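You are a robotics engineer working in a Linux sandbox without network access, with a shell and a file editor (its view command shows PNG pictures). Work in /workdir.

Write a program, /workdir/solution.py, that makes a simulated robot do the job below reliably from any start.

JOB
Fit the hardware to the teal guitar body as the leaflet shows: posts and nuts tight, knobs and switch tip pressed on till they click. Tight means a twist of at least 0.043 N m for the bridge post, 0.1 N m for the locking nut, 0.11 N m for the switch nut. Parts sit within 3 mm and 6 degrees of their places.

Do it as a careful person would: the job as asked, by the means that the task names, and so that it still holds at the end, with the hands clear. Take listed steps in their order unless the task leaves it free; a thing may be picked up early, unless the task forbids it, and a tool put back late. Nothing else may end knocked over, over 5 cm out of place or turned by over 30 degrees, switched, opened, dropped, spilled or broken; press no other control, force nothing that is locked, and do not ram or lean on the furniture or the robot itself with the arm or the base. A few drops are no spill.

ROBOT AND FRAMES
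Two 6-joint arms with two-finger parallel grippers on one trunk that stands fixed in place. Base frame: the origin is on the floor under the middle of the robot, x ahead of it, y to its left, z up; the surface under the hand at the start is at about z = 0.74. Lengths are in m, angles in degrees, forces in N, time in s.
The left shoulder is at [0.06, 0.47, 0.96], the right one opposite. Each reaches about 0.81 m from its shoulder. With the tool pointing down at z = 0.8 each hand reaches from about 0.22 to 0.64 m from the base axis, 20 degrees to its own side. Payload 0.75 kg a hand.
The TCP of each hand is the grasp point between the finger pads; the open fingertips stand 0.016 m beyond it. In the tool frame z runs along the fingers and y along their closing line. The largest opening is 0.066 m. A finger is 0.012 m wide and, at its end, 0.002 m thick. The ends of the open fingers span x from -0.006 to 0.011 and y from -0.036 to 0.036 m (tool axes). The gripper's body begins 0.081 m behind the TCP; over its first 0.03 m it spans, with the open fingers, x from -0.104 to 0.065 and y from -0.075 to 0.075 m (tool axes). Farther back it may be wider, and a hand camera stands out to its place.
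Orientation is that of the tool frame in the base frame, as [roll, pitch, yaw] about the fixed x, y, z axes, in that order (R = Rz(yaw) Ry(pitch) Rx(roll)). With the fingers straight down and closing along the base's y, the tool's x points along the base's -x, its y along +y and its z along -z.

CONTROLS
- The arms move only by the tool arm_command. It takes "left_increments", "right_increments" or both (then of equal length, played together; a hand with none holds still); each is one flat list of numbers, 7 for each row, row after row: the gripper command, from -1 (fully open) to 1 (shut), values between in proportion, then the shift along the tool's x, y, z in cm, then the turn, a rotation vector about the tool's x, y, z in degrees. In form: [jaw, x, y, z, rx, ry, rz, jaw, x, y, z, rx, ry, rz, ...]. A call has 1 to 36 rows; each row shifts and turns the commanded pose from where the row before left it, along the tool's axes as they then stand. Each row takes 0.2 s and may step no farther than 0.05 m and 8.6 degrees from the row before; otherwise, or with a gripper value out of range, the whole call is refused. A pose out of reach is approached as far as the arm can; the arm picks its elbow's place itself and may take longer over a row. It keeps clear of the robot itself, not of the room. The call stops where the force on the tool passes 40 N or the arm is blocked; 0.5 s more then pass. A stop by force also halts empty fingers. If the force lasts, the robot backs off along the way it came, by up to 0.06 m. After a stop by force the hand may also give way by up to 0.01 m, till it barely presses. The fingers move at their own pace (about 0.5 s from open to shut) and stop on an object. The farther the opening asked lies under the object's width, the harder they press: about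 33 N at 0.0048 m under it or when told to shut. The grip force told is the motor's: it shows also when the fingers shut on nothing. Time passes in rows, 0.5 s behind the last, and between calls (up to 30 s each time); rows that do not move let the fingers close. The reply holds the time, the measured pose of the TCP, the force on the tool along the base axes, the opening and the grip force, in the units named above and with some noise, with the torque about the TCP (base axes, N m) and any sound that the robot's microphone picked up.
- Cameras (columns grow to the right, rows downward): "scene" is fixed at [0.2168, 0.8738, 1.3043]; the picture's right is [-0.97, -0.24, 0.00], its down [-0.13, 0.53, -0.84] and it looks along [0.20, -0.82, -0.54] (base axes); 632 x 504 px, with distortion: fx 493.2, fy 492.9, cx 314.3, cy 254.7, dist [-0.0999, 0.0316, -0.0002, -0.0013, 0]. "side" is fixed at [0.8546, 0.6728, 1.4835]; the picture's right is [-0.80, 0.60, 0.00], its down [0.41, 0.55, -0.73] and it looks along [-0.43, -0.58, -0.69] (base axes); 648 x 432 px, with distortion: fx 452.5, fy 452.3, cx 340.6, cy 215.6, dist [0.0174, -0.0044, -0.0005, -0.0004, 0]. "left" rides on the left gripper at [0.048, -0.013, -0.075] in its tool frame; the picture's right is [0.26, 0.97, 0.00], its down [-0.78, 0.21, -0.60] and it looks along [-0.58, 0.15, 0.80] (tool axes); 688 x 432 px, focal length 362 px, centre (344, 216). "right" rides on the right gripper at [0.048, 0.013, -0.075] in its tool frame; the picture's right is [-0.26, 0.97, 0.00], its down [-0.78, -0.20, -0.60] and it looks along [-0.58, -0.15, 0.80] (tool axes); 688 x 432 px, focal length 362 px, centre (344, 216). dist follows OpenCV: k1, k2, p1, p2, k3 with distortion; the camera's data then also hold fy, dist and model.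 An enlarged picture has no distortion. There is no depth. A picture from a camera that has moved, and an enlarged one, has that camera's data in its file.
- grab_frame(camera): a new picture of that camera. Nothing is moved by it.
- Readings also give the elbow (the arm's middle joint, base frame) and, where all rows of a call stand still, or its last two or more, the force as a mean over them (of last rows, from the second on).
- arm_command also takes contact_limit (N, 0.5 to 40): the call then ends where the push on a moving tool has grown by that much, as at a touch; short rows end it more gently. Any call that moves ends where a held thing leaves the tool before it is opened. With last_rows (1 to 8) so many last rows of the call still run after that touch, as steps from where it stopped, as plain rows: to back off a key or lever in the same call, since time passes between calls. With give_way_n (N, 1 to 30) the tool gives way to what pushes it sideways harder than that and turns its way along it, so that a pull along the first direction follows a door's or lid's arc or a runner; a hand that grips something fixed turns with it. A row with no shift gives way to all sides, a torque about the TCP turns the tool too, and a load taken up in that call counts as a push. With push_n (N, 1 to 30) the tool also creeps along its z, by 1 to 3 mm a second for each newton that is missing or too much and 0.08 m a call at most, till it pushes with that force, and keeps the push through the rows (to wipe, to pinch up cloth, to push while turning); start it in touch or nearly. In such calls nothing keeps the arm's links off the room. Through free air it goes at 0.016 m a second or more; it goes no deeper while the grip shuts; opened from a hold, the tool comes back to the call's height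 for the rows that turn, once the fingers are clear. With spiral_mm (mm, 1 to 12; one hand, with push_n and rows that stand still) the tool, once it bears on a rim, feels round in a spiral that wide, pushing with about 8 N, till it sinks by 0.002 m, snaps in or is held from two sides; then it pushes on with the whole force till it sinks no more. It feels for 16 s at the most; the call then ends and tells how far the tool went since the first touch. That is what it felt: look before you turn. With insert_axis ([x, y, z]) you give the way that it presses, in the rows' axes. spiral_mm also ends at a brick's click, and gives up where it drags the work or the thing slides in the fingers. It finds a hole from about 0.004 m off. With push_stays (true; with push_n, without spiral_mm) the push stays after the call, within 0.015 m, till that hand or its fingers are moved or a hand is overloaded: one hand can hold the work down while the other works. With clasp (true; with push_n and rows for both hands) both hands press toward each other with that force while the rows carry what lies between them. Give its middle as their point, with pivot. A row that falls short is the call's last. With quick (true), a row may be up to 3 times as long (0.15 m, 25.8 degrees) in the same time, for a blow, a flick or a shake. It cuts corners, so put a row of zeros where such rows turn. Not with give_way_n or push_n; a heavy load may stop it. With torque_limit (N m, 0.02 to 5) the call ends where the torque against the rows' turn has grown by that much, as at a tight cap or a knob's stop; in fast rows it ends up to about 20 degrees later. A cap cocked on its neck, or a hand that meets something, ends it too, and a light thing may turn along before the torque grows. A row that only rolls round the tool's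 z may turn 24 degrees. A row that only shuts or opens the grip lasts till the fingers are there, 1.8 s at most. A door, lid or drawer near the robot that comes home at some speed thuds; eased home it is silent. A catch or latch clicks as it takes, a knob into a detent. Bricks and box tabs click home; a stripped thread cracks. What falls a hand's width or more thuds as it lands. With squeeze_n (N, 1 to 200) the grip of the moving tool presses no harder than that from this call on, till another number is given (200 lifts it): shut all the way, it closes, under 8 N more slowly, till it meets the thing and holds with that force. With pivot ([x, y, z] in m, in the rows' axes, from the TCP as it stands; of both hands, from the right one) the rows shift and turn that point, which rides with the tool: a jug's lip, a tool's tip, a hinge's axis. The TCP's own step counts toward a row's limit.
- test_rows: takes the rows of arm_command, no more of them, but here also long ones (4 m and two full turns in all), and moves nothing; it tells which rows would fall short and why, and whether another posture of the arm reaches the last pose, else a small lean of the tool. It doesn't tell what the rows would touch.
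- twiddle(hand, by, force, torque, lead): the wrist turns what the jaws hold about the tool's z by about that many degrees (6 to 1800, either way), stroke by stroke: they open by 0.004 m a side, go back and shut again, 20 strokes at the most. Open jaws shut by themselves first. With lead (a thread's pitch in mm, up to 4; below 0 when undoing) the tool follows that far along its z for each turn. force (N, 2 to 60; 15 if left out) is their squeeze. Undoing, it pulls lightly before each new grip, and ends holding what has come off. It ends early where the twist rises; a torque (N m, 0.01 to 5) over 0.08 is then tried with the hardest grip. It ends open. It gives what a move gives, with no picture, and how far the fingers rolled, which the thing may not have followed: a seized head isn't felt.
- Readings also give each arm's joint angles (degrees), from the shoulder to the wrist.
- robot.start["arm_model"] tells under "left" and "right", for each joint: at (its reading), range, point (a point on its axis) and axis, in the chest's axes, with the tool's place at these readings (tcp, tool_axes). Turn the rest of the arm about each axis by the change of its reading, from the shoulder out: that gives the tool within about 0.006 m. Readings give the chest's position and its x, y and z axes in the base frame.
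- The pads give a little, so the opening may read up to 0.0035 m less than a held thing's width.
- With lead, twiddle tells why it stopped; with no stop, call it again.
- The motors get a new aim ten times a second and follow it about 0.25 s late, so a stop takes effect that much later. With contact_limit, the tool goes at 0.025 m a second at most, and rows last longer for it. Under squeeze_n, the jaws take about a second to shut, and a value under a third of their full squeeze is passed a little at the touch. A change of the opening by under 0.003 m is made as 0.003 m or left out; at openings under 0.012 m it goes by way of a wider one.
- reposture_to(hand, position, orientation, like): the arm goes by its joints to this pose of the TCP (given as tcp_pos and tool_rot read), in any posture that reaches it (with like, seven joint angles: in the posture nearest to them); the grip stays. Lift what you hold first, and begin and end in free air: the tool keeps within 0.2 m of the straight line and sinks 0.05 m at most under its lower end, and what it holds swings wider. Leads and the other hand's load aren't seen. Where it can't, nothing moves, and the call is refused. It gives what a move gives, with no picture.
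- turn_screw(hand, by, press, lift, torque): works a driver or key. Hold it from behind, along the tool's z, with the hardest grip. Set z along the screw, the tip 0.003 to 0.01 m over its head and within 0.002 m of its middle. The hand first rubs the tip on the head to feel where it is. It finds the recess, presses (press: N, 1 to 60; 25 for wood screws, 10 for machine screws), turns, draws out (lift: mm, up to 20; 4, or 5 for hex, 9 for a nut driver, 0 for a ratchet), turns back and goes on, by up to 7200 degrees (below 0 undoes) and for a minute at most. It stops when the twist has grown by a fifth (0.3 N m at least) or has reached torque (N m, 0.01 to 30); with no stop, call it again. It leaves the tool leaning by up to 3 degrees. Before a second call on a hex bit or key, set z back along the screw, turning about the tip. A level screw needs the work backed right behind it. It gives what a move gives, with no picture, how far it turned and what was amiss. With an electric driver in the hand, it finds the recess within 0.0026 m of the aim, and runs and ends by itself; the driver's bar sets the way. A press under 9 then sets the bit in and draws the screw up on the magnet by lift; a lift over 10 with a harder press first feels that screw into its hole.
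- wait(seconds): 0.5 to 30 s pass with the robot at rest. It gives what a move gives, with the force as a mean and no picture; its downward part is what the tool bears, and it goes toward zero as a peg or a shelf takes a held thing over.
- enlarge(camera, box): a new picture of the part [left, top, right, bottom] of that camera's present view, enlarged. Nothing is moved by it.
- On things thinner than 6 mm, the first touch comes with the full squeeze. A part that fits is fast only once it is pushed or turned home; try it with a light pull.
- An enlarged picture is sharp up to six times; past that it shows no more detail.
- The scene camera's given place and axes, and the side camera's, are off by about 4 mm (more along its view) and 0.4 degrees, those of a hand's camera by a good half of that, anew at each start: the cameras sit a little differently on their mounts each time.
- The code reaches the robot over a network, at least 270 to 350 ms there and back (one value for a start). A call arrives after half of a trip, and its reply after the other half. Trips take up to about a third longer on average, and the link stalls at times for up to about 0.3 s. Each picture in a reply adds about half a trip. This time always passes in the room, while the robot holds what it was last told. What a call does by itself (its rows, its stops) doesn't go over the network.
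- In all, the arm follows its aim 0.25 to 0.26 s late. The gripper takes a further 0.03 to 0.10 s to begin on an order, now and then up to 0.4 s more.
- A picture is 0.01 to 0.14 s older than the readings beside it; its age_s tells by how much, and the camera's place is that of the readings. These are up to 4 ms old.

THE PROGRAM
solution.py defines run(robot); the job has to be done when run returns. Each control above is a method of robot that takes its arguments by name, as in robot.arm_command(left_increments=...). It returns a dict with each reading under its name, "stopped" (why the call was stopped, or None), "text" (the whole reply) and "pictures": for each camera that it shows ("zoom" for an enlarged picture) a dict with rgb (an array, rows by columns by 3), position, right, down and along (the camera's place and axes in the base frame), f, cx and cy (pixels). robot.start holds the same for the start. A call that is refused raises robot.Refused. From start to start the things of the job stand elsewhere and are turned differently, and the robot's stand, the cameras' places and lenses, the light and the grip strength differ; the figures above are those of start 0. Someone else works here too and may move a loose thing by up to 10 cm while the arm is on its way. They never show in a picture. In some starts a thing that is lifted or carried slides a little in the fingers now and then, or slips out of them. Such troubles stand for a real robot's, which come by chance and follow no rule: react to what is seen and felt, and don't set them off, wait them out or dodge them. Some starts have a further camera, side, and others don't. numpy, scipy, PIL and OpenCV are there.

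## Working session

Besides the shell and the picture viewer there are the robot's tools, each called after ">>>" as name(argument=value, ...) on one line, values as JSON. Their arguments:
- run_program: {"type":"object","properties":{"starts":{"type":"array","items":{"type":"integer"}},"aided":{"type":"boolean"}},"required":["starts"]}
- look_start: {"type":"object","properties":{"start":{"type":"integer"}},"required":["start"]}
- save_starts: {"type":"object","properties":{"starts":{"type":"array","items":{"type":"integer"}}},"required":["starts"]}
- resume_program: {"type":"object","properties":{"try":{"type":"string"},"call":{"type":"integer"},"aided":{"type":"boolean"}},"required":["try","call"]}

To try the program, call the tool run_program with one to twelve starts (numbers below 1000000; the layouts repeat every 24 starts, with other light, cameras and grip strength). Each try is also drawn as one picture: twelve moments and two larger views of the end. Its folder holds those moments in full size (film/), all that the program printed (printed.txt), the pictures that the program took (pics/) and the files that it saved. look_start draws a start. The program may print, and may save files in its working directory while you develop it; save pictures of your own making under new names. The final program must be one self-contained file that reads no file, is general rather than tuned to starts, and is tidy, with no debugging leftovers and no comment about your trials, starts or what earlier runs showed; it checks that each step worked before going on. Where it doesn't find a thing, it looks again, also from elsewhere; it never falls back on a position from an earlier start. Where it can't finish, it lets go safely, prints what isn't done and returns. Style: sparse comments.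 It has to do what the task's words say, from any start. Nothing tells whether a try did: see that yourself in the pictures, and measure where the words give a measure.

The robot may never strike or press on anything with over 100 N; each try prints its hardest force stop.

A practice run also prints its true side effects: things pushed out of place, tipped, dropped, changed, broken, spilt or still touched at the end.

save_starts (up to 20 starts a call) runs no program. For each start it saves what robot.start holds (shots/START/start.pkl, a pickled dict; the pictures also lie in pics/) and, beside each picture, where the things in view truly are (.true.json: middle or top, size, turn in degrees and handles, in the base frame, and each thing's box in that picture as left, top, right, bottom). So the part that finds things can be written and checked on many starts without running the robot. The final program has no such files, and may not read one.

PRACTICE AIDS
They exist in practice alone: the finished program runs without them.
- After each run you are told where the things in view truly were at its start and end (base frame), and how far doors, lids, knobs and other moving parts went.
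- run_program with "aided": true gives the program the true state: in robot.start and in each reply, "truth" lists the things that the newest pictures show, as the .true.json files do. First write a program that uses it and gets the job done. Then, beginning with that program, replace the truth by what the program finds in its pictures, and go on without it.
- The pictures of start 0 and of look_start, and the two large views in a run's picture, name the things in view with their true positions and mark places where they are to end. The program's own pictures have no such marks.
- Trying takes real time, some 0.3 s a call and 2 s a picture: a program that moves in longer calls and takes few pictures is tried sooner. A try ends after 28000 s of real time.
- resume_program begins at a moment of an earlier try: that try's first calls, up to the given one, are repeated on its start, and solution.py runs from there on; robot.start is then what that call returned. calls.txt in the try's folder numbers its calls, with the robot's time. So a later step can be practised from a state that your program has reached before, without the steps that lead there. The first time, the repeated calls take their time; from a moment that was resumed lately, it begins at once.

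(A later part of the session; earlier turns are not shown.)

```bash
cd /workdir && ls -la --time-style=full-iso runs/027_start16 runs/027_start9 | awk '{print $5,$7,$9}' | head -70; ls runs/027_start16/pics | wc -l; du -sh runs/027*; df -h /workdir | tail -1
```

```text
  
  
12288 16:08:47.207083859 .
4096 15:04:44.503256430 ..
35021 00:00:00.000000000 calls.txt
4096 16:08:47.043083866 film
1289051 00:00:00.000000000 film.png
6627139 16:07:11.023088178 log.pkl
146805 16:07:10.895088184 out.txt
16384 16:07:06.659034606 pics
281 15:34:14.115176959 printed.txt
90487 15:04:55.194612239 s000_follow_body.jpg
90085 15:05:00.608813416 s001_follow_body.jpg
90078 15:05:06.450348627 s002_follow_body.jpg
109125 15:05:12.980131359 s003_follow_body.jpg
97655 15:05:15.587885321 s004_follow_body.jpg
94632 15:05:19.350877425 s005_follow_body.jpg
99675 15:05:24.546916449 s006_follow_body.jpg
57180 15:05:34.932708736 s007_spot.jpg
59960 15:05:46.657473598 s008_check_load.jpg
55384 15:05:54.566259862 s009_check_load.jpg
53948 15:06:07.311503218 s010_spot.jpg
52804 15:06:10.445355545 s011_confirm.jpg
52899 15:06:13.949639829 s012_confirm.jpg
53855 15:06:19.492866966 s013_confirm.jpg
55012 15:06:21.737405758 s014_examine.jpg
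52663 15:06:24.706253359 s015_examine.jpg
55484 15:06:29.683715239 s016_examine.jpg
54205 15:06:37.208401698 s017_spot.jpg
55729 15:06:49.249697936 s018_check_load.jpg
62059 15:06:56.253963196 s019_aim_by.jpg
65238 15:06:57.286808357 s020_check_load.jpg
58707 15:09:50.710624940 s021_spot.jpg
54205 15:09:56.274567561 s022_spot.jpg
59708 15:10:04.400184418 s023_check_load.jpg
54057 15:10:11.977240867 s024_check_load.jpg
52431 15:10:21.230230417 s025_spot.jpg
53293 15:10:22.999241229 s026_confirm.jpg
51773 15:10:25.264939671 s027_confirm.jpg
52445 15:10:28.726662962 s028_confirm.jpg
56448 15:10:30.618329788 s029_examine.jpg
54977 15:10:32.863658703 s030_examine.jpg
53440 15:10:35.904688946 s031_examine.jpg
54092 15:10:40.332353421 s032_spot.jpg
55930 15:10:47.630182324 s033_check_load.jpg
63749 15:10:53.029585539 s034_aim_by.jpg
67603 15:10:53.869300730 s035_check_load.jpg
63745 15:11:01.857900555 s036_aim_by.jpg
65502 15:11:02.847555289 s037_check_load.jpg
57849 15:13:20.173649308 s038_spot.jpg
59352 15:13:24.653910563 s039_spot.jpg
57047 15:13:31.635329297 s040_check_load.jpg
57241 15:13:36.460825534 s041_aim_by.jpg
64500 15:13:37.269513010 s042_check_load.jpg
58637 15:13:54.330915058 s043_spot.jpg
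59999 15:13:59.058247867 s044_spot.jpg
57580 15:14:07.366872379 s045_check_load.jpg
58966 15:14:12.447121942 s046_aim_by.jpg
63834 15:14:13.432910520 s047_check_load.jpg
60837 15:14:34.422820613 s048_spot.jpg
84636 15:14:40.971009977 s049_spot.jpg
84837 15:14:48.651229299 s050_check_load.jpg
86864 15:14:55.819765459 s051_check_load.jpg
88239 15:15:05.308731936 s052_spot.jpg
71223 15:15:11.893407132 s053_spot.jpg
71118 15:15:19.431268622 s054_check_load.jpg
60449 15:15:24.541867552 s055_aim_by.jpg
63263 15:15:25.525328951 s056_aim_by.jpg
76992 15:15:26.503171210 s057_check_load.jpg
77815 15:15:42.179501725 s058_spot.jpg
380
85M	runs/027_start16
91M	runs/027_start9
/dev/vda        252G  3.6G   78G   5% /
```

```bash
cd /workdir && awk '/===== POSTS/{c++} c<=2' runs/027_start16/out.txt | grep -v "nudge\|revolve\|travel\|set_yaw" | cut -c1-220 | head -150
```

```text
[4 7s] body P[489.3  74.9 788.8] tilt 0.0 yaw -0.5
[10 23s] follow_body 16s  P[489.1  75.1 788.8] tilt 0.0 yaw -0.4
[19 46s] follow_body 23s  P[474.3  79.9 788.8] tilt 0.0 yaw -4.5
[19 46s] ===== POSTS
[19 46s]   plan_take 0s (left, P[624.8 430.1 756.7] tilt 89.7 yaw -34.8, P[12.1  0.   8.3] tilt 97.5 yaw 180.0, 0.0158) bridge post
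[22 58s]     spot 0s (P[624.7 430.  756.7] tilt 89.7 yaw -33.6, 0.6395) s7 was P[624.8 430.1 756.7] tilt 89.7 yaw -34.8
[27 66s]     home 6s  miss [0.41 0.63 0.26]
[30 70s]     check_load 0s 0.6767 s8 grip [-9.58  0.39 -4.63] axis [ 1.   0.  -0.1] q[  2.  48.  65.   6.  62. -33.] open 14.4 sq 24
[30 70s]   pick 23s  
[30 70s]   plan_place 0s Place(P[522.4 402.4 751.5] tilt 56.0 yaw -135.0) 
[31 76s]       aim_by 7s [0. 0. 0.] s8
[32 76s]       check_load 0s 0.6324 s9 grip [-9.58  0.34 -4.73] axis [ 1.   0.  -0.1] q[-1. 50. 69. 22. 83. 39.] open 14.4 sq 24
[35 81s]       home 3s  miss [0.36 0.04 0.89]
[37 84s]       sink 2s  
[37 84s]     put 14s [0. 0. 0.] 
[39 86s]     let_go 2s  
[41 89s]     spot 0s (P[521.9 405.2 751.5] tilt 56.0 yaw 44.1, 0.1031) s10 was P[522.4 402.4 751.5] tilt 56.0 yaw 45.0
[41 89s]   set_down 20s  
[47 105s]     confirm 16s  
[53 118s]     examine 14s  
[53 118s]   search 29s  
[53 118s]   plan_take 0s (left, P[522.5 404.1 750.6] tilt 56.6 yaw 156.9, P[-5.5  0.  24.6] tilt 157.5 yaw 180.0, 0.0158) bridge post
[55 126s]     spot 0s (P[522.4 404.4 750.5] tilt 56.6 yaw 157.9, 0.6003) s17 was P[522.5 404.1 750.6] tilt 56.6 yaw 156.9
[65 142s]     home 14s  miss [ 0.71 -0.79 -0.99]
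[68 146s]     check_load 0s 0.7326 s18 grip [0.71 0.37 8.51] axis [-0.37  0.01 -0.93] q[  15.   23.  121.  -74.   17. -102.] open 14.4 sq 23
[68 146s]   pick 27s  
[68 146s]   plan_place 0s Place(P[526.3  74.5 783.8] tilt 0.0 yaw -0.5) 
[70 154s]       aim_by 8s [0.15 0.24 0.  ] s19
[71 154s]       check_load 0s 0.8694 s20 grip [0.56 0.48 8.26] axis [-0.37  0.   -0.93] q[ 46.  55.  47. -19.  69.  69.] open 14.4 sq 23
[78 164s]       home 8s  miss [ 0.51  0.05 -0.41]
[80 167s]       sink 2s  
[81 168s]           bear 2.0 got [-0.89  0.92 -3.44] z 787.7 turn [0.13 0.49 0.15] F [-10.7   8.7   5.7] lead [-0.09 -0.57 -0.35 -0.21 -0.8  -0.16]
[82 169s]           bear 2.0 got [ 0.02  0.16 -0.02] z 787.7 turn [ 0.1  -0.02 -0.5 ] F [ 3.7 -3.9  2.1] lead [ 0.3  -1.96  0.39 -0.25 -0.5   0.9 ]
[83 170s]           bear 4.5 got [ 0.25 -0.09 -0.08] z 787.6 turn [ 0.3  -0.08 -0.04] F [-9.6  8.   9.8] lead [ 0.21 -0.1   0.11  0.11 -0.93  0.48]
[83 170s]       settle 4s 0.0007933 
[83 170s]     put 25s [0.15 0.24 0.  ] 
[85 177s]           bear -3.0 got [-0.04  0.04  0.09] z 795.1 turn [-0.06 -0.19  0.39] F [ 8.  -6.  -3.6] lead [-0.2  -3.36  0.9   0.26 -1.02 -0.71]
[86 178s]     start_thread 7s 135 
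[87 179s]     let_go 1s  
[88 182s]   set_down 37s  
[88 182s]     best_stroke 0s (left, P[-0.5 -0.1 24.8] tilt 165.0 yaw -165.0, 120) 
[96 199s]     home 11s  miss [-0.74 -0.17 -0.99]
[110 223s]     home 12s  miss [-0.1  -0.65  0.64]
[118 240s]     home 4s  miss [-0.4  -0.   -0.07]
[124 254s]     home 1s  miss [-0.55  0.5  -0.54]
[130 268s]     home 2s  miss [-0.3   0.07  0.72]
[137 284s]     home 3s  miss [-0.1   0.58 -0.62]
[146 301s]     home 5s  miss [ 0.55  0.24 -0.01]
[152 315s]     home 1s  miss [ 0.27 -0.31 -0.12]
[165 338s]     home 10s  miss [-0.07  0.29 -0.28]
[179 363s]     home 12s  miss [ 0.05 -0.74  0.82]
[185 377s]     home 1s  miss [ 0.28  0.77 -0.45]
[202 405s]     home 12s  miss [ 0.99 -0.7   0.42]
[208 414s]     spot 0s (P[526.4  75.3 783.7] tilt 0.0 yaw 0.0, 0.7563) s21 was P[526.4  74.8 783.8] tilt 0.0 yaw 0.0
[208 414s]   screw 232s  
[208 414s] fit_part 368s  
[208 414s] ===== POSTS
[208 414s]   plan_take 0s (left, P[685.7 346.2 747.7] tilt 90.0 yaw 167.8, P[13.5  0.  12. ] tilt 112.5 yaw 180.0, 0.0158) bridge post
[210 421s]     spot 0s (P[684.6 346.2 747.7] tilt 90.0 yaw 166.8, 0.5716) s22 was P[685.7 346.2 747.7] tilt 90.0 yaw 167.8
[217 431s]     home 8s  miss [0.31 0.17 0.52]
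[220 435s]     check_load 0s 0.7018 s23 grip [-10.3    0.34   0.23] axis [ 0.94  0.   -0.35] q[10. 52. 61.  3. 44. -4.] open 14.4 sq 25
[220 435s]   pick 21s  
[220 435s]   plan_place 0s Place(P[522.4 402.4 751.5] tilt 56.0 yaw -135.0) 
[221 442s]       aim_by 8s [0. 0. 0.] s23
[222 442s]       check_load 0s 0.7495 s24 grip [-10.45   0.41   0.59] axis [ 0.93 -0.   -0.35] q[ 3. 41. 81. 13. 67. 44.] open 14.4 sq 24
[225 448s]       home 3s  miss [-1.01  0.64  0.51]
[228 451s]       sink 4s  
[228 451s]     put 17s [0. 0. 0.] 
[230 454s]     let_go 2s  
[232 457s]     spot 0s (P[527.4 401.7 751.5] tilt 56.0 yaw 44.9, 0.05688) s25 was P[522.4 402.4 751.5] tilt 56.0 yaw 45.0
[232 457s]   set_down 22s  
[238 471s]     confirm 14s  
[244 483s]     examine 12s  
[244 483s]   search 26s  
[244 483s]   plan_take 0s (left, P[527.7 402.1 750.9] tilt 55.9 yaw -95.1, P[-2.5  0.  24.6] tilt 157.5 yaw 180.0, 0.0158) bridge post
[246 491s]     spot 0s (P[527.5 402.4 750.8] tilt 55.9 yaw -94.9, 0.5735) s32 was P[527.7 402.1 750.9] tilt 55.9 yaw -95.1
[252 500s]     home 7s  miss [ 0.29 -0.14 -0.6 ]
[255 504s]     check_load 0s 0.7921 s33 grip [2.97 0.42 7.32] axis [-0.39  0.   -0.92] q[ 22.  43.  82. -32.  70. -56.] open 14.4 sq 24
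[255 504s]   pick 20s  
[255 504s]   plan_place 0s Place(P[452.3  75.2 783.8] tilt 0.0 yaw -0.5) 
[257 510s]       aim_by 7s [-0.16  1.02  0.  ] s34
[258 510s]       check_load 0s 0.8882 s35 grip [2.84 0.39 7.46] axis [-0.39  0.   -0.92] q[ 53.  54.  51. -21.  80. 104.] open 14.4 sq 24
[261 516s]       home 3s  miss [ 0.07  0.6  -0.32]
[261 516s]       sink 0s  
[262 517s]           bear 2.0 got [ 2.45 -1.74 -1.91] z 791.7 turn [ 0.1  -0.07  0.47] F [-5.4  7.2  2.4] lead [ 0.34 -1.54  1.4  -0.42 -1.33 -0.23]
[263 518s]           bear 2.0 got [ 0.21 -2.67  1.23] z 793.0 turn [-0.4   0.14  0.12] F [-2.5  3.9 -0.4] lead [-0.19 -2.8   1.78 -0.34 -1.53  0.  ]
[263 518s]       settle 2s 0.006139 
[265 521s]       lift_off 3s  
[267 522s]       aim_by 2s [0.06 1.05 0.  ] s36
[268 522s]       check_load 0s 0.8798 s37 grip [2.82 0.4  7.5 ] axis [-0.39  0.   -0.92] q[ 52.  54.  50. -21.  80. 104.] open 14.4 sq 24
[271 528s]       home 3s  miss [ 0.95 -0.31  0.86]
[271 528s]       sink 0s  
[272 529s]           bear 2.0 got [ 0.66 -0.93 -4.59] z 787.9 turn [0.22 0.19 0.26] F [-6.7  6.5  0.5] lead [-0.24 -1.5   0.67 -0.28 -0.86  0.2 ]
[273 530s]           bear 2.0 got [ 0.01 -0.08 -0.  ] z 787.9 turn [-0.01  0.11  0.13] F [ 1.  -3.5  1.5] lead [-0.2  -2.77  1.07 -0.32 -1.2   0.46]
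[274 532s]           bear 4.5 got [-0.05  0.02 -0.03] z 787.8 turn [-0.07  0.04  0.23] F [-2.6  3.8  0.7] lead [ 0.28 -2.14  1.08 -0.21 -1.12  0.29]
[274 532s]       settle 4s 0.001017 
[274 532s]     put 28s [0.06 1.05 0.  ] 
[276 540s]           bear -3.0 got [-0.05  0.11  0.05] z 795.1 turn [ 0.18 -0.42 -0.07] F [ 4.8 -3.1 -4.1] lead [-0.15 -4.79  2.94  0.19 -2.32 -0.71]
[277 541s]     start_thread 9s 210 
[279 543s]     let_go 2s  
[280 546s]   set_down 43s  
[280 546s]     best_stroke 0s (left, P[ 0.   3.3 24.4] tilt 180.0 yaw -90.0, 300) 
[283 558s]     home TROUBLE something is in the way
[283 558s]   screw TROUBLE something is in the way
[285 561s]   recover 4s  
[285 561s]     best_stroke 0s (left, P[ 0.   3.3 24.4] tilt 180.0 yaw -90.0, 300) 
[291 571s]     home 8s  miss [-0.39  0.01 -0.46]
[300 597s]     home 3s  miss [-0.02  0.14 -0.22]
[309 624s]     home 3s  miss [ 0.06 -0.64  0.68]
[318 650s]     home 3s  miss [ 0.25 -0.38  0.13]
[330 681s]     home 5s  miss [ 0.91 -0.16  0.82]
[340 697s]     spot 0s (P[452.6  75.5 783.7] tilt 0.0 yaw 0.0, 0.8373) s38 was P[452.4  76.3 783.8] tilt 0.0 yaw 0.0
[340 697s]   screw 136s  
[340 697s] fit_part 283s  
[340 697s] ===== SPACERS
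[340 697s]   plan_take 0s (left, P[382.6 324.5 750.1] tilt 0.1 yaw 57.2, P[ 1.4  0.  18.7] tilt 172.5 yaw 180.0, 0.014) spacer
[342 703s]     spot 0s (P[382.6 324.5 750. ] tilt 0.1 yaw 57.1, 0.6812) s39 was P[382.6 324.5 750.1] tilt 0.1 yaw 57.2
[346 710s]     home 4s  miss [ 1.24 -0.95  0.92]
[349 713s]     check_load 0s 0.7529 s40 grip [0.73 0.35 0.93] axis [-0.12 -0.   -0.99] q[ 27.  19. 120.  -9.  41.  94.] open 12.6 sq 24
[349 713s]   pick 16s  
[349 713s]   plan_place 0s Place(P[530.7 118.5 788.8] tilt 0.0 yaw -0.5) 
[351 718s]       aim_by 5s [-0.46  0.57  0.  ] s41
[352 718s]       check_load 0s 0.8157 s42 grip [0.9  0.37 1.05] axis [-0.12  0.   -0.99] q[37. 54. 46.  1. 74.  7.] open 12.6 sq 24
[357 726s]       home 5s  miss [-0.18 -0.5   0.37]
[364 735s]       sink 9s  
[364 735s]       settle 0s 0.0002648 
[364 735s]     put 23s [-0.46  0.57  0.  ] 
[365 737s]     let_go 2s  
[367 740s]     spot 0s (P[529.8 119.3 788.8] tilt 0.0 yaw -30.0, 0.5985) s43 was P[530.2 119.1 788.8] tilt 0.0 yaw -30.0
[367 740s]   set_down 27s  
[367 740s] fit_part 43s  
[367 740s] ===== SPACERS
[367 740s]   plan_take 0s (left, P[345.  393.  750.5] tilt 2.2 yaw -71.0, P[ 5.2  0.  17.8] tilt 172.5 yaw 180.0, 0.014) spacer
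[369 745s]     spot 0s (P[345.  393.  750.5] tilt 2.2 yaw -70.9, 0.7065) s44 was P[345.  393.  750.5] tilt 2.2 yaw -71.0
[374 753s]     home 6s  miss [ 0.39 -0.51  0.09]
[377 756s]     check_load 0s 0.7871 s45 grip [-1.81  0.38  1.98] axis [ 0.16  0.   -0.99] q[ 20.  15. 127.  -8.  44. -42.] open 12.6 sq 24
[377 756s]   pick 17s  
[377 756s]   plan_place 0s Place(P[448.7 119.2 788.8] tilt 0.0 yaw -0.5) 
[379 761s]       aim_by 5s [-0.23  0.52  0.  ] s46
[380 761s]       check_load 0s 0.8094 s47 grip [-1.79  0.42  2.16] axis [ 0.17 -0.   -0.99] q[ 43.  51.  51.  -1.  87. -15.] open 12.6 sq 24
[385 769s]       home 5s  miss [-0.2  -0.09 -0.16]
[388 773s]       sink 4s  
[389 774s]           bear 2.0 got [-0.77  1.19 -6.02] z 802.2 turn [0.19 0.4  0.17] F [-5.7  5.3  0.4] lead [-0.34 -0.67 -0.94  0.05  0.21  0.3 ]
[390 776s]           bear 2.0 got [ 0.14 -0.23 -2.2 ] z 800.0 turn [0.05 0.23 0.13] F [ 5.5 -3.9 -1.1] lead [ 0.22 -2.34  0.65 -0.16 -0.4   0.27]
[391 777s]           bear 2.0 got [-0.12  0.03 -0.  ] z 800.0 turn [0.05 0.23 0.13] F [ 1.7 -2.   0.3] lead [ 0.23 -2.08  0.57 -0.16 -0.59  0.25]
[392 778s]           bear 4.5 got [ 0.09 -0.11 -2.86] z 797.1 turn [-0.12  0.02  0.13] F [ 4.8 -3.7 -0.2] lead [ 0.22 -1.79  0.21 -0.12  0.16  0.18]
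[393 780s]           bear 2.0 got [ 0.07  0.17 -5.82] z 791.3 turn [ 0.46  0.1  -0.11] F [-4.9  5.1  0.5] lead [ 0.08 -0.98 -0.31  0.25 -0.08 -0.36]
[394 781s]           bear 2.0 got [ 0.44 -0.41 -2.18] z 789.1 turn [-0.11  0.16  0.15] F [ 4.3 -4.4  0.9] lead [-0.35 -2.27  0.53 -0.   -0.2  -0.31]
[394 781s]       settle 8s 0.0002854 
[394 781s]     put 24s [-0.23  0.52  0.  ] 
```

```bash
cd /workdir && awk '/===== TAILP/{c=1} /===== WASHERS/{c=0} c' runs/027_start16/out.txt | grep -v "nudge\|revolve\|travel\|let_go\| sink\| put \| pick \|set_down" | sed 's/ turn \[[^]]*\] F/ F/; s/ lead \[.*//' | cut -c1-190
```

```text
[398 786s] ===== TAILPIECES
[398 786s]   plan_take 0s (right, P[ 344.8 -440.2  739.5] tilt 0.0 yaw 107.4, P[ 3.3  0.  18.7] tilt 180.0 yaw 180.0, 0.018) tailpiece
[401 795s]     spot 0s (P[ 344.8 -440.   740. ] tilt 0.0 yaw 107.8, 0.5321) s49 was P[ 344.8 -440.2  739.5] tilt 0.0 yaw 107.4
[402 797s]     set_yaw 2s  miss [-2.52 -0.15 -0.13] turn [ 0.08  0.27 -0.08]
[406 803s]     home 6s  miss [0.31 0.01 0.05]
[409 806s]     check_load 0s 0.6366 s50 grip [ 0.86 -0.28  0.1 ] axis [-0.01 -0.   -1.  ] q[  9.  12. 135.  -5.  31. -98.] open 17.4 sq 24
[409 806s]   plan_place 0s Place(P[324.    0.  739.8] tilt 0.0 yaw 90.0) 
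[410 814s]       aim_by 8s [0. 0. 0.] s50
[411 814s]       check_load 0s 0.5513 s51 grip [ 0.65 -0.26  0.16] axis [-0.01 -0.01 -1.  ] q[ 64.  49.  70.  -4.  58. -26.] open 17.4 sq 24
[412 816s]       set_yaw 2s  miss [0.93 0.21 1.99] turn [ 0.01 -0.03 -0.13]
[414 819s]       home 3s  miss [-0.6   0.05 -0.47]
[419 826s]     spot 0s (P[324.4  -0.2 740.1] tilt 0.0 yaw 90.3, 0.5123) s52 was P[324.    0.  739.8] tilt 0.0 yaw 90.0
[419 826s]   plan_take 0s (left, P[324.4  -0.2 740.1] tilt 0.0 yaw -89.7, P[ 3.3  0.  18.7] tilt 180.0 yaw 180.0, 0.018) tailpiece
[422 836s]     spot 0s (P[324.5  -0.1 740.3] tilt 0.0 yaw -89.9, 0.5222) s53 was P[324.4  -0.2 740.1] tilt 0.0 yaw -89.7
[423 838s]     set_yaw 2s  miss [1.22 1.28 1.8 ] turn [-0.07  0.03  0.17]
[427 844s]     home 6s  miss [-0.88  0.5  -0.11]
[430 847s]     check_load 0s 0.472 s54 grip [0.38 0.32 2.63] axis [-0. -0. -1.] q[ 60.  50.  64.   2.  66. -29.] open 17.4 sq 24
[430 847s]   plan_place 0s Place(P[489.7 118.9 796.8] tilt 0.0 yaw -0.5) 
[433 853s]       aim_by 5s [-0.31  0.46  0.  ] s56
[434 853s]       check_load 0s 0.5326 s57 grip [0.05 0.31 2.55] axis [-0.01  0.   -1.  ] q[41. 49. 55.  2. 77. 41.] open 17.4 sq 24
[435 856s]       set_yaw 4s  miss [ 0.46 -0.2   1.7 ] turn [-0.2   0.37  0.2 ]
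[437 859s]       home 3s  miss [ 0.35 -0.14 -0.39]
[443 867s]           bear 2.0 got [-0.3   0.03 -1.5 ] z 797.4 F [-7.6  5.4  5.8]
[443 867s]       settle 1s 0.0006297 
[446 872s]     spot 0s (P[489.5 119.  796.9] tilt 0.0 yaw -0.6, 0.5799) s58 was P[489.4 119.3 796.8] tilt 0.0 yaw -0.5
[446 872s] fit_part 86s  
[446 872s] ===== NUTS
[446 872s]   plan_take 0s (left, P[326.7 429.4 739.9] tilt 0.6 yaw 19.6, P[ 3.3  0.  18.8] tilt 180.0 yaw 180.0, 0.0158) locking nut
[448 876s]     spot 0s (P[326.7 429.4 739.9] tilt 0.6 yaw 19.7, 0.6924) s59 was P[326.7 429.4 739.9] tilt 0.6 yaw 19.6
[449 879s]     set_yaw 2s  miss [-2.55  0.75 -0.58] turn [ 0.23  0.56 -0.01]
[453 884s]     home 6s  miss [-0.84 -0.44  0.63]
[456 888s]     check_load 0s 0.6499 s60 grip [1.46 0.38 1.73] axis [ 0.  0. -1.] q[  7.  11. 137.   1.  33.  29.] open 15.2 sq 24
[456 888s]   plan_place 0s Place(P[530.7 118.5 807.8] tilt 0.0 yaw -0.5) 
[458 893s]       aim_by 5s [-0.37  0.57  0.  ] s61
[459 893s]       check_load 0s 0.7311 s62 grip [1.42 0.37 1.86] axis [ 0.01  0.   -1.  ] q[ 38.  60.  33.   1.  87. -22.] open 15.2 sq 24
[460 896s]       set_yaw 3s  miss [1.19 1.14 2.3 ] turn [-0.02  0.03  0.29]
[468 906s]       home 10s  miss [-0.49  0.5  -1.05]
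[473 913s]           bear 2.0 got [-0.72  0.84 -0.59] z 812.9 F [-7.6  5.7  2.1]
[474 914s]           bear 4.5 got [-0.1   0.12 -0.  ] z 812.9 F [ 8.5 -8.1  2.1]
[474 914s]       settle 2s 0.001577 
[476 920s]           bear -3.0 got [-0.78  0.43  0.18] z 814.4 F [ -3.1   2.2 -15.1]
[477 921s]     start_thread 7s 140 
[479 926s]     best_stroke 0s (left, P[-0.9  3.2 21.3] tilt 180.0 yaw -75.0, 300) 
[488 946s]     home 10s  miss [-0.01  0.62  0.12]
[497 972s]     home 3s  miss [ 0.69  0.63 -0.34]
[507 1000s]     home 4s  miss [0.29 0.4  0.43]
[517 1028s]     home 4s  miss [ 0.51 -0.55 -0.11]
[526 1054s]     home 3s  miss [-0.21 -0.26 -1.32]
[538 1085s]     home 3s  miss [ 0.37 -0.75  0.18]
[553 1108s]     spot 0s (P[530.2 119.1 807.8] tilt 0.0 yaw 0.1, 0.7542) s63 was P[530.3 119.1 807.8] tilt 0.0 yaw 0.0
[553 1108s]   screw 182s  
[553 1108s] fit_part 236s  
[553 1108s] ===== NUTS
[553 1108s]   plan_take 0s (left, P[325.7 303.5 740.1] tilt 2.0 yaw -9.4, P[ 3.3  0.  18.8] tilt 180.0 yaw 180.0, 0.0158) locking nut
[555 1114s]     spot 0s (P[325.8 303.4 740. ] tilt 2.0 yaw -9.0, 0.6582) s64 was P[325.7 303.5 740.1] tilt 2.0 yaw -9.4
[556 1117s]     set_yaw 2s  miss [-2.27  3.43  0.53] turn [0.24 0.58 0.29]
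[563 1126s]     home 10s  miss [-0.45  0.52 -0.13]
[566 1130s]     check_load 0s 0.6643 s65 grip [0.78 0.36 2.87] axis [-0.01  0.   -1.  ] q[ 32.  16. 128.  -2.  37.  27.] open 14.8 sq 24
[566 1130s]   plan_place 0s Place(P[448.7 119.2 807.8] tilt 0.0 yaw -0.5) 
[576 1152s]         follow_body 16s  P[488.5  76.  788.8] tilt 0.0 yaw -0.2
[576 1152s]       aim_by TROUBLE the place was not where it should be
[578 1156s]   recover 4s  
[578 1156s]   plan_place 0s Place(P[447.7 120.1 807.8] tilt 0.0 yaw -0.2) 
[581 1166s]       aim_by 10s [0.21 0.01 0.  ] s71
[582 1166s]       check_load 0s 0.6313 s72 grip [0.68 0.39 3.06] axis [-0.02  0.   -1.  ] q[ 41.  39.  73.   2.  69. 147.] open 14.4 sq 24
[583 1169s]       set_yaw 3s  miss [-0.44 -0.05  0.93] turn [-0.17 -0.22  0.16]
[587 1174s]       home 5s  miss [0.29 0.01 1.43]
[589 1176s]           bear 2.0 got [-0.02 -0.02  0.07] z 813.1 F [-5.   4.5  4.6]
[590 1178s]           bear 4.5 got [-0.03  0.01 -0.11] z 813.0 F [-3.6  3.   6.5]
[590 1178s]       settle 2s 0.001637 
[593 1189s]           bear -3.0 got [-0.13 -0.08  0.01] z 815.0 F [  2.3  -3.1 -11.2]
[594 1190s]     start_thread 12s 295 
[596 1194s]     best_stroke 0s (left, P[-0.9  3.2 21.3] tilt 180.0 yaw -75.0, 300) 
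[602 1210s]     home 6s  miss [ 0.23 -0.43  0.08]
[611 1237s]     home 3s  miss [0.56 0.32 0.05]
[620 1263s]     home 3s  miss [ 0.58 -0.04  0.73]
[628 1288s]     home 1s  miss [ 1.27 -0.04  0.02]
[637 1314s]     home 2s  miss [0.94 0.32 0.68]
[655 1351s]     home 2s  miss [ 0.33 -0.08  0.98]
[664 1365s]     spot 0s (P[448.  120.1 807.8] tilt 0.0 yaw -0.0, 0.7115) s73 was P[447.9 120.1 807.8] tilt 0.0 yaw 0.0
[664 1365s]   screw 170s  
[664 1365s] fit_part 257s  
[664 1365s] ===== BRIDGES
[664 1365s]   plan_take 0s (right, P[ 689.8 -334.2  739.8] tilt 0.0 yaw 110.1, P[10.7  4.4 18.1] tilt 149.5 yaw -158.5, 0.02054) bridge
[667 1375s]     spot 0s (P[ 690.2 -333.9  740.1] tilt 0.0 yaw 109.8, 0.754) s74 was P[ 689.8 -334.2  739.8] tilt 0.0 yaw 110.1
[668 1378s]     set_yaw 2s  miss [ 1.21 -0.15  2.83] turn [-0.12 -0.18 -0.27]
[670 1381s]     home 3s  miss [1.59 1.68 0.04]
[673 1384s]     check_load 0s 0.3941 s75 grip [-2.7   1.06  5.13] axis [ 0.49  0.07 -0.87] q[ 22.  60.  49. -34.  55. -98.] open 12.6 sq 24
[673 1384s]   plan_place 0s Place(P[324.    0.  739.8] tilt 0.0 yaw 90.0) 
[675 1396s]       aim_by 12s [0. 0. 0.] s75
[676 1396s]       check_load 0s 0.4057 s76 grip [-0.69  1.42  6.91] axis [ 0.52  0.07 -0.85] q[ 59.  38. 100.  34.  18. 115.] open 12.6 sq 24
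[677 1398s]       set_yaw 2s  miss [1.65 1.44 4.71] turn [ 0.41 -0.35 -0.24]
[678 1400s]       home 2s  miss [-0.24 -0.15 -0.56]
[692 1418s]     spot 0s (P[323.1   3.1 739.7] tilt 0.0 yaw -89.6, 0.7745) s77 was P[324.    0.  739.8] tilt 0.0 yaw -90.0
[692 1418s]   plan_take 0s (left, P[323.1   3.1 739.7] tilt 0.0 yaw -89.6, P[ 1.4  0.  19.2] tilt 172.5 yaw 180.0, 0.0137) bridge
[695 1428s]     spot 0s (P[323.9   2.8 739.8] tilt 0.0 yaw -89.6, 0.7021) s78 was P[323.1   3.1 739.7] tilt 0.0 yaw -89.6
[696 1430s]     set_yaw 2s  miss [-2.28  3.59  0.81] turn [ 0.17 -0.02 -0.12]
[700 1436s]     home 6s  miss [-0.22  0.47  0.32]
[703 1439s]     check_load 0s 0.7029 s79 grip [1.11 0.33 2.35] axis [-0.12  0.01 -0.99] q[ 58.  45.  74.   6.  56. -33.] open 12.6 sq 24
[703 1439s]   plan_place 0s Place(P[488.5  76.  795.8] tilt 0.0 yaw -0.2) 
[706 1444s]       aim_by 5s [0.52 0.05 0.  ] s81
[707 1444s]       check_load 0s 0.6664 s82 grip [1.32 0.3  2.  ] axis [-0.12  0.   -0.99] q[47. 51. 52. -4. 73. 49.] open 12.6 sq 24
[708 1448s]       set_yaw 4s  miss [-0.7   2.48  2.13] turn [-0.09 -0.25 -0.04]
[709 1449s]       home TROUBLE something is in the way
[711 1453s]   recover 4s  
[711 1453s]   plan_place 0s Place(P[488.5  76.  795.8] tilt 0.0 yaw -0.2) 
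[714 1455s]       aim_by 2s [0.51 0.23 0.  ] s84
[715 1455s]       check_load 0s 0.6659 s85 grip [1.37 0.31 1.95] axis [-0.13  0.   -0.99] q[47. 50. 54. -4. 72. 49.] open 12.6 sq 24
[716 1459s]       set_yaw 4s  miss [ 0.52 -0.9   2.1 ] turn [ 0.09 -0.31  0.11]
[718 1461s]       home 3s  miss [-0.01 -0.14 -0.42]
[724 1469s]       settle 0s 0.0006751 
[728 1474s]     spot 0s (P[489.7  75.5 796. ] tilt 0.0 yaw -0.2, 0.7702) s86 was P[489.   76.2 795.8] tilt 0.0 yaw -0.2
[728 1474s] fit_part 110s  
[728 1474s] ===== PICKUPS
[728 1474s]   plan_take 0s (right, P[ 398.2 -242.3  739.7] tilt 0.0 yaw -80.6, P[25.8  0.  32.1] tilt 142.5 yaw 180.0, 0.038) pickup
[731 1483s]     spot 0s (P[ 398.4 -242.1  739.3] tilt 0.0 yaw -80.6, 0.7489) s87 was P[ 398.2 -242.3  739.7] tilt 0.0 yaw -80.6
[732 1486s]     set_yaw 2s  miss [0.86 0.06 2.8 ] turn [ 0.53 -0.07 -0.07]
[735 1490s]     home 4s  miss [-3.12 -1.31 -0.11]
[738 1494s]     check_load 0s 0.8627 s88 grip [-2.07 -0.32 24.98] axis [ 0.61 -0.01 -0.8 ] q[ 15.  28. 114.  48.  48.  56.] open 37.4 sq 24
[738 1494s]   plan_place 0s Place(P[488.4  30.  777.8] tilt 0.0 yaw -0.2) 
[741 1505s]       aim_by 11s [-0.15 -0.13  0.  ] s89
[742 1505s]       check_load 0s 0.7563 s90 grip [-2.72 -0.36 27.47] axis [ 0.63 -0.01 -0.78] q[ 62.  42.  78. -48.  48. -92.] open 37.4 sq 24
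[743 1509s]       set_yaw 4s  miss [2.94 1.93 6.35] turn [ 0.18 -0.6  -0.11]
[749 1517s]       home 8s  miss [ 0.24  0.09 -0.73]
[754 1524s]           bear 2.0 got [-0.02 -0.34 -2.44] z 777.1 F [-2.  -5.5  1.6]
[754 1524s]       settle 1s -0.0007133 
[758 1529s]     spot 0s (P[488.   29.5 777.1] tilt 0.0 yaw 179.7, 0.6868) s91 was P[488.2  29.8 777.8] tilt 0.0 yaw 179.8
[758 1529s] fit_part 54s  
[758 1529s] ===== PICKUPS
[758 1529s]   plan_take 0s (right, P[ 518.9 -399.8  739.4] tilt 0.0 yaw -68.4, P[ 2.   0.  29.7] tilt 172.5 yaw 180.0, 0.038) pickup
[760 1538s]     spot 0s (P[ 519.4 -401.9  738.9] tilt 0.0 yaw -68.6, 0.727) s92 was P[ 518.9 -399.8  739.4] tilt 0.0 yaw -68.4
[761 1540s]     set_yaw 2s  miss [-0.37 -1.85  1.38] turn [-0.37 -0.02  0.1 ]
[765 1546s]     home 6s  miss [ 0.08 -0.64  0.34]
[768 1550s]     check_load 0s 0.5551 s93 grip [ 1.99 -0.39 12.06] axis [-0.12 -0.01 -0.99] q[ 13.  35.  91. -14.  52.  88.] open 37.4 sq 24
[768 1550s]   plan_place 0s Place(P[488.  -68.  777.8] tilt 0.0 yaw -0.2) 
[779 1576s]         follow_body 22s  P[488.   75.3 788.8] tilt 0.0 yaw -0.1
[779 1576s]       aim_by TROUBLE the place was not where it should be
[781 1580s]   recover 4s  
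[781 1580s]   plan_place 0s Place(P[487.7 -68.7 777.8] tilt 0.0 yaw -0.1) 
[783 1584s]       aim_by 4s [0. 0. 0.] s99
[784 1584s]       check_load 0s 0.4835 s100 grip [ 4.29  0.19 16.22] axis [-0.1 -0.  -1. ] q[ 49.  63.  31. -10.  81.  50.] open 37.4 sq 24
[786 1589s]   recover 5s  
[786 1589s]   plan_place 0s Place(P[487.7 -68.7 777.8] tilt 0.0 yaw -0.1) 
[788 1591s]       aim_by 2s [0. 0. 0.] s101
[789 1591s]       check_load 0s 0.6908 s102 grip [ 3.08 -0.27 18.46] axis [-0.1  -0.01 -0.99] q[47. 62. 32. -8. 81. 48.] open 37.4 sq 24
[790 1594s]       set_yaw 3s  miss [ 0.21 -0.24  3.45] turn [ 0.34 -0.45 -0.21]
[794 1599s]       home 5s  miss [-0.14 -0.53  0.69]
[799 1606s]       settle 0s 6.685e-05 
[802 1610s]     spot 0s (P[487.8 -68.8 777.5] tilt 0.0 yaw -0.1, 0.7229) s103 was P[487.7 -68.7 777.8] tilt 0.0 yaw -0.1
[802 1610s] fit_part 81s  
[802 1610s] ===== RINGS
[802 1610s]   plan_take 0s (right, P[ 328.6 -276.4  739.8] tilt 0.0 yaw 95.3, P[37.8  0.  16.6] tilt 142.5 yaw 180.0, 0.046) pickup ring
[804 1616s]     spot 0s (P[ 329.4 -275.3  739.5] tilt 0.0 yaw 95.3, 0.7834) s104 was P[ 328.6 -276.4  739.8] tilt 0.0 yaw 95.3
[805 1618s]     set_yaw 2s  miss [-1.49 -2.68 -0.36] turn [-0.4  -0.02 -0.19]
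[809 1624s]     home 6s  miss [-0.56 -0.    0.31]
[812 1628s]     check_load 0s 0.6726 s105 grip [16.99 -0.49 19.01] axis [ 0.6   0.01 -0.8 ] q[ 56.  37. 100. -29.  72. -25.] open 44.4 sq 24
[812 1628s]   plan_place 0s Place(P[487.6  28.8 788.1] tilt 0.0 yaw 179.8) 
[814 1633s]       aim_by 5s [0.52 0.71 0.  ] s106
[815 1633s]       check_load 0s 0.6399 s107 grip [16.82 -0.49 18.95] axis [ 0.61  0.01 -0.8 ] q[ 61.  44.  75. -48.  48. -93.] open 44.4 sq 24
[816 1637s]       set_yaw 4s  miss [ 0.63 -0.19  2.66] turn [ 0.03 -0.45 -0.27]
[817 1638s]       home 2s  miss [ 0.42  0.1  -0.01]
[820 1642s]           bear 2.0 got [-0.41 -0.06 -1.72] z 799.8 F [-1.3 -6.   2.6]
[821 1643s]           bear 2.0 got [-0.14  0.11 -1.67] z 798.1 F [-2.4 -6.   1.9]
[822 1645s]           bear 2.0 got [ 0.1   0.17 -2.93] z 795.2 F [-0.6 -1.2  1. ]
[823 1646s]           bear 2.0 got [-0.09  0.02 -3.05] z 792.1 F [1.8 2.1 2. ]
[824 1647s]           bear 2.0 got [ 0.   -0.07 -2.48] z 789.7 F [2.2 3.9 3.6]
[825 1648s]           bear 2.0 got [ 0.04 -0.17 -0.04] z 789.6 F [-2.5 -5.2  3.1]
[826 1650s]           bear 4.5 got [ 0.13  0.08 -0.13] z 789.5 F [-1.9 -3.9  5.4]
[826 1650s]       settle 9s 0.001426 
[830 1655s]     spot 0s (P[487.7  29.3 788.4] tilt 0.0 yaw 179.6, 0.7457) s108 was P[488.1  29.5 788.1] tilt 0.0 yaw 179.8
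[830 1655s] fit_part 45s  
[830 1655s] ===== RINGS
[830 1655s]   plan_take 0s (right, P[ 488.2 -283.4  739.9] tilt 0.0 yaw 26.2, P[ 1.2  0.  19.9] tilt 172.5 yaw 180.0, 0.046) pickup ring
[832 1662s]     spot 0s (P[ 489.  -283.5  739.6] tilt 0.0 yaw 26.1, 0.7924) s109 was P[ 488.2 -283.4  739.9] tilt 0.0 yaw 26.2
[833 1664s]     set_yaw 2s  miss [-2.37  0.91  0.42] turn [-0.18 -0.1   0.23]
[837 1670s]     home 6s  miss [0.94 0.78 0.38]
[840 1674s]     check_load 0s 0.5405 s110 grip [-0.01 -0.54  2.24] axis [-0.14  0.   -0.99] q[25. 32. 98. -4. 39. -0.] open 44.4 sq 24
[840 1674s]   plan_place 0s Place(P[487.8 -68.8 788.5] tilt 0.0 yaw -0.1) 
[850 1694s]         follow_body 16s  P[487.4  75.6 788.8] tilt 0.0 yaw 0.2
[850 1694s]       aim_by TROUBLE the place was not where it should be
[852 1699s]   recover 4s  
[852 1699s]   plan_place 0s Place(P[487.9 -68.4 788.5] tilt 0.0 yaw 0.2) 
[854 1705s]       aim_by 6s [0. 0. 0.] s116
[855 1705s]       check_load 0s 0.5188 s117 grip [ 0.01 -0.53  2.43] axis [-0.14  0.   -0.99] q[ 48.  65.  26. -10.  82.  49.] open 44.4 sq 24
[856 1708s]       set_yaw 4s  miss [-0.02 -0.49 -0.64] turn [ 0.06 -0.18 -0.  ]
[860 1714s]       home 6s  miss [0.2  0.09 0.92]
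[865 1720s]           bear 2.0 got [-0.05 -0.13 -0.43] z 789.4 F [-4.5 -5.   4.4]
[866 1722s]           bear 4.5 got [ 0.28  0.26 -0.11] z 789.3 F [-0.4  1.2  9.7]
[866 1722s]       settle 2s 0.0008789 
[870 1727s]     spot 0s (P[488.5 -68.9 788.9] tilt 0.0 yaw 0.2, 0.7863) s118 was P[487.9 -68.4 788.5] tilt 0.0 yaw 0.2
[870 1727s] fit_part 72s  
[870 1727s] ===== GUARDS
[870 1727s]   plan_take 0s (right, P[ 606.6 -304.   753.8] tilt 0.0 yaw -84.9, P[-1.5  0.5 15. ] tilt 172.5 yaw -0.0, 0.04317) finger guard
[872 1732s]     spot 0s (P[ 606.9 -303.6  754.1] tilt 0.0 yaw -84.9, 0.9202) s119 was P[ 606.6 -304.   753.8] tilt 0.0 yaw -84.9
[873 1735s]     set_yaw 2s  miss [ 0.51 -0.64  1.28] turn [ 0.   -0.05 -0.03]
[875 1738s]     home 3s  miss [-0.26  0.36 -0.08]
[878 1742s]     check_load 0s 0.8776 s120 grip [ 0.47  0.1  -1.62] axis [-0.13 -0.01 -0.99] q[ 16.  55.  52.   3.  70. -81.] open 41.8 sq 18
[878 1742s]   plan_place 0s Place(P[413.7 -32.6 796.8] tilt 0.0 yaw -89.8) 
[881 1746s]       aim_by 4s [0.32 1.34 0.  ] s122
[882 1746s]       check_load 0s 0.8292 s123 grip [ 0.83  0.14 -1.82] axis [-0.13 -0.02 -0.99] q[ 48.  46.  64.   1.  63. -45.] open 41.8 sq 18
[883 1750s]       set_yaw 4s  miss [0.43 1.28 2.64] turn [ 0.33 -0.07 -0.33]
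[889 1758s]       home 8s  miss [0.39 0.32 2.02]
[893 1763s]       settle 0s 0.0006182 
[897 1768s]     spot 0s (P[414.8 -30.3 796.7] tilt 0.0 yaw -89.8, 0.8298) s124 was P[414.  -31.2 796.8] tilt 0.0 yaw -89.8
[897 1768s] fit_part 41s  
```

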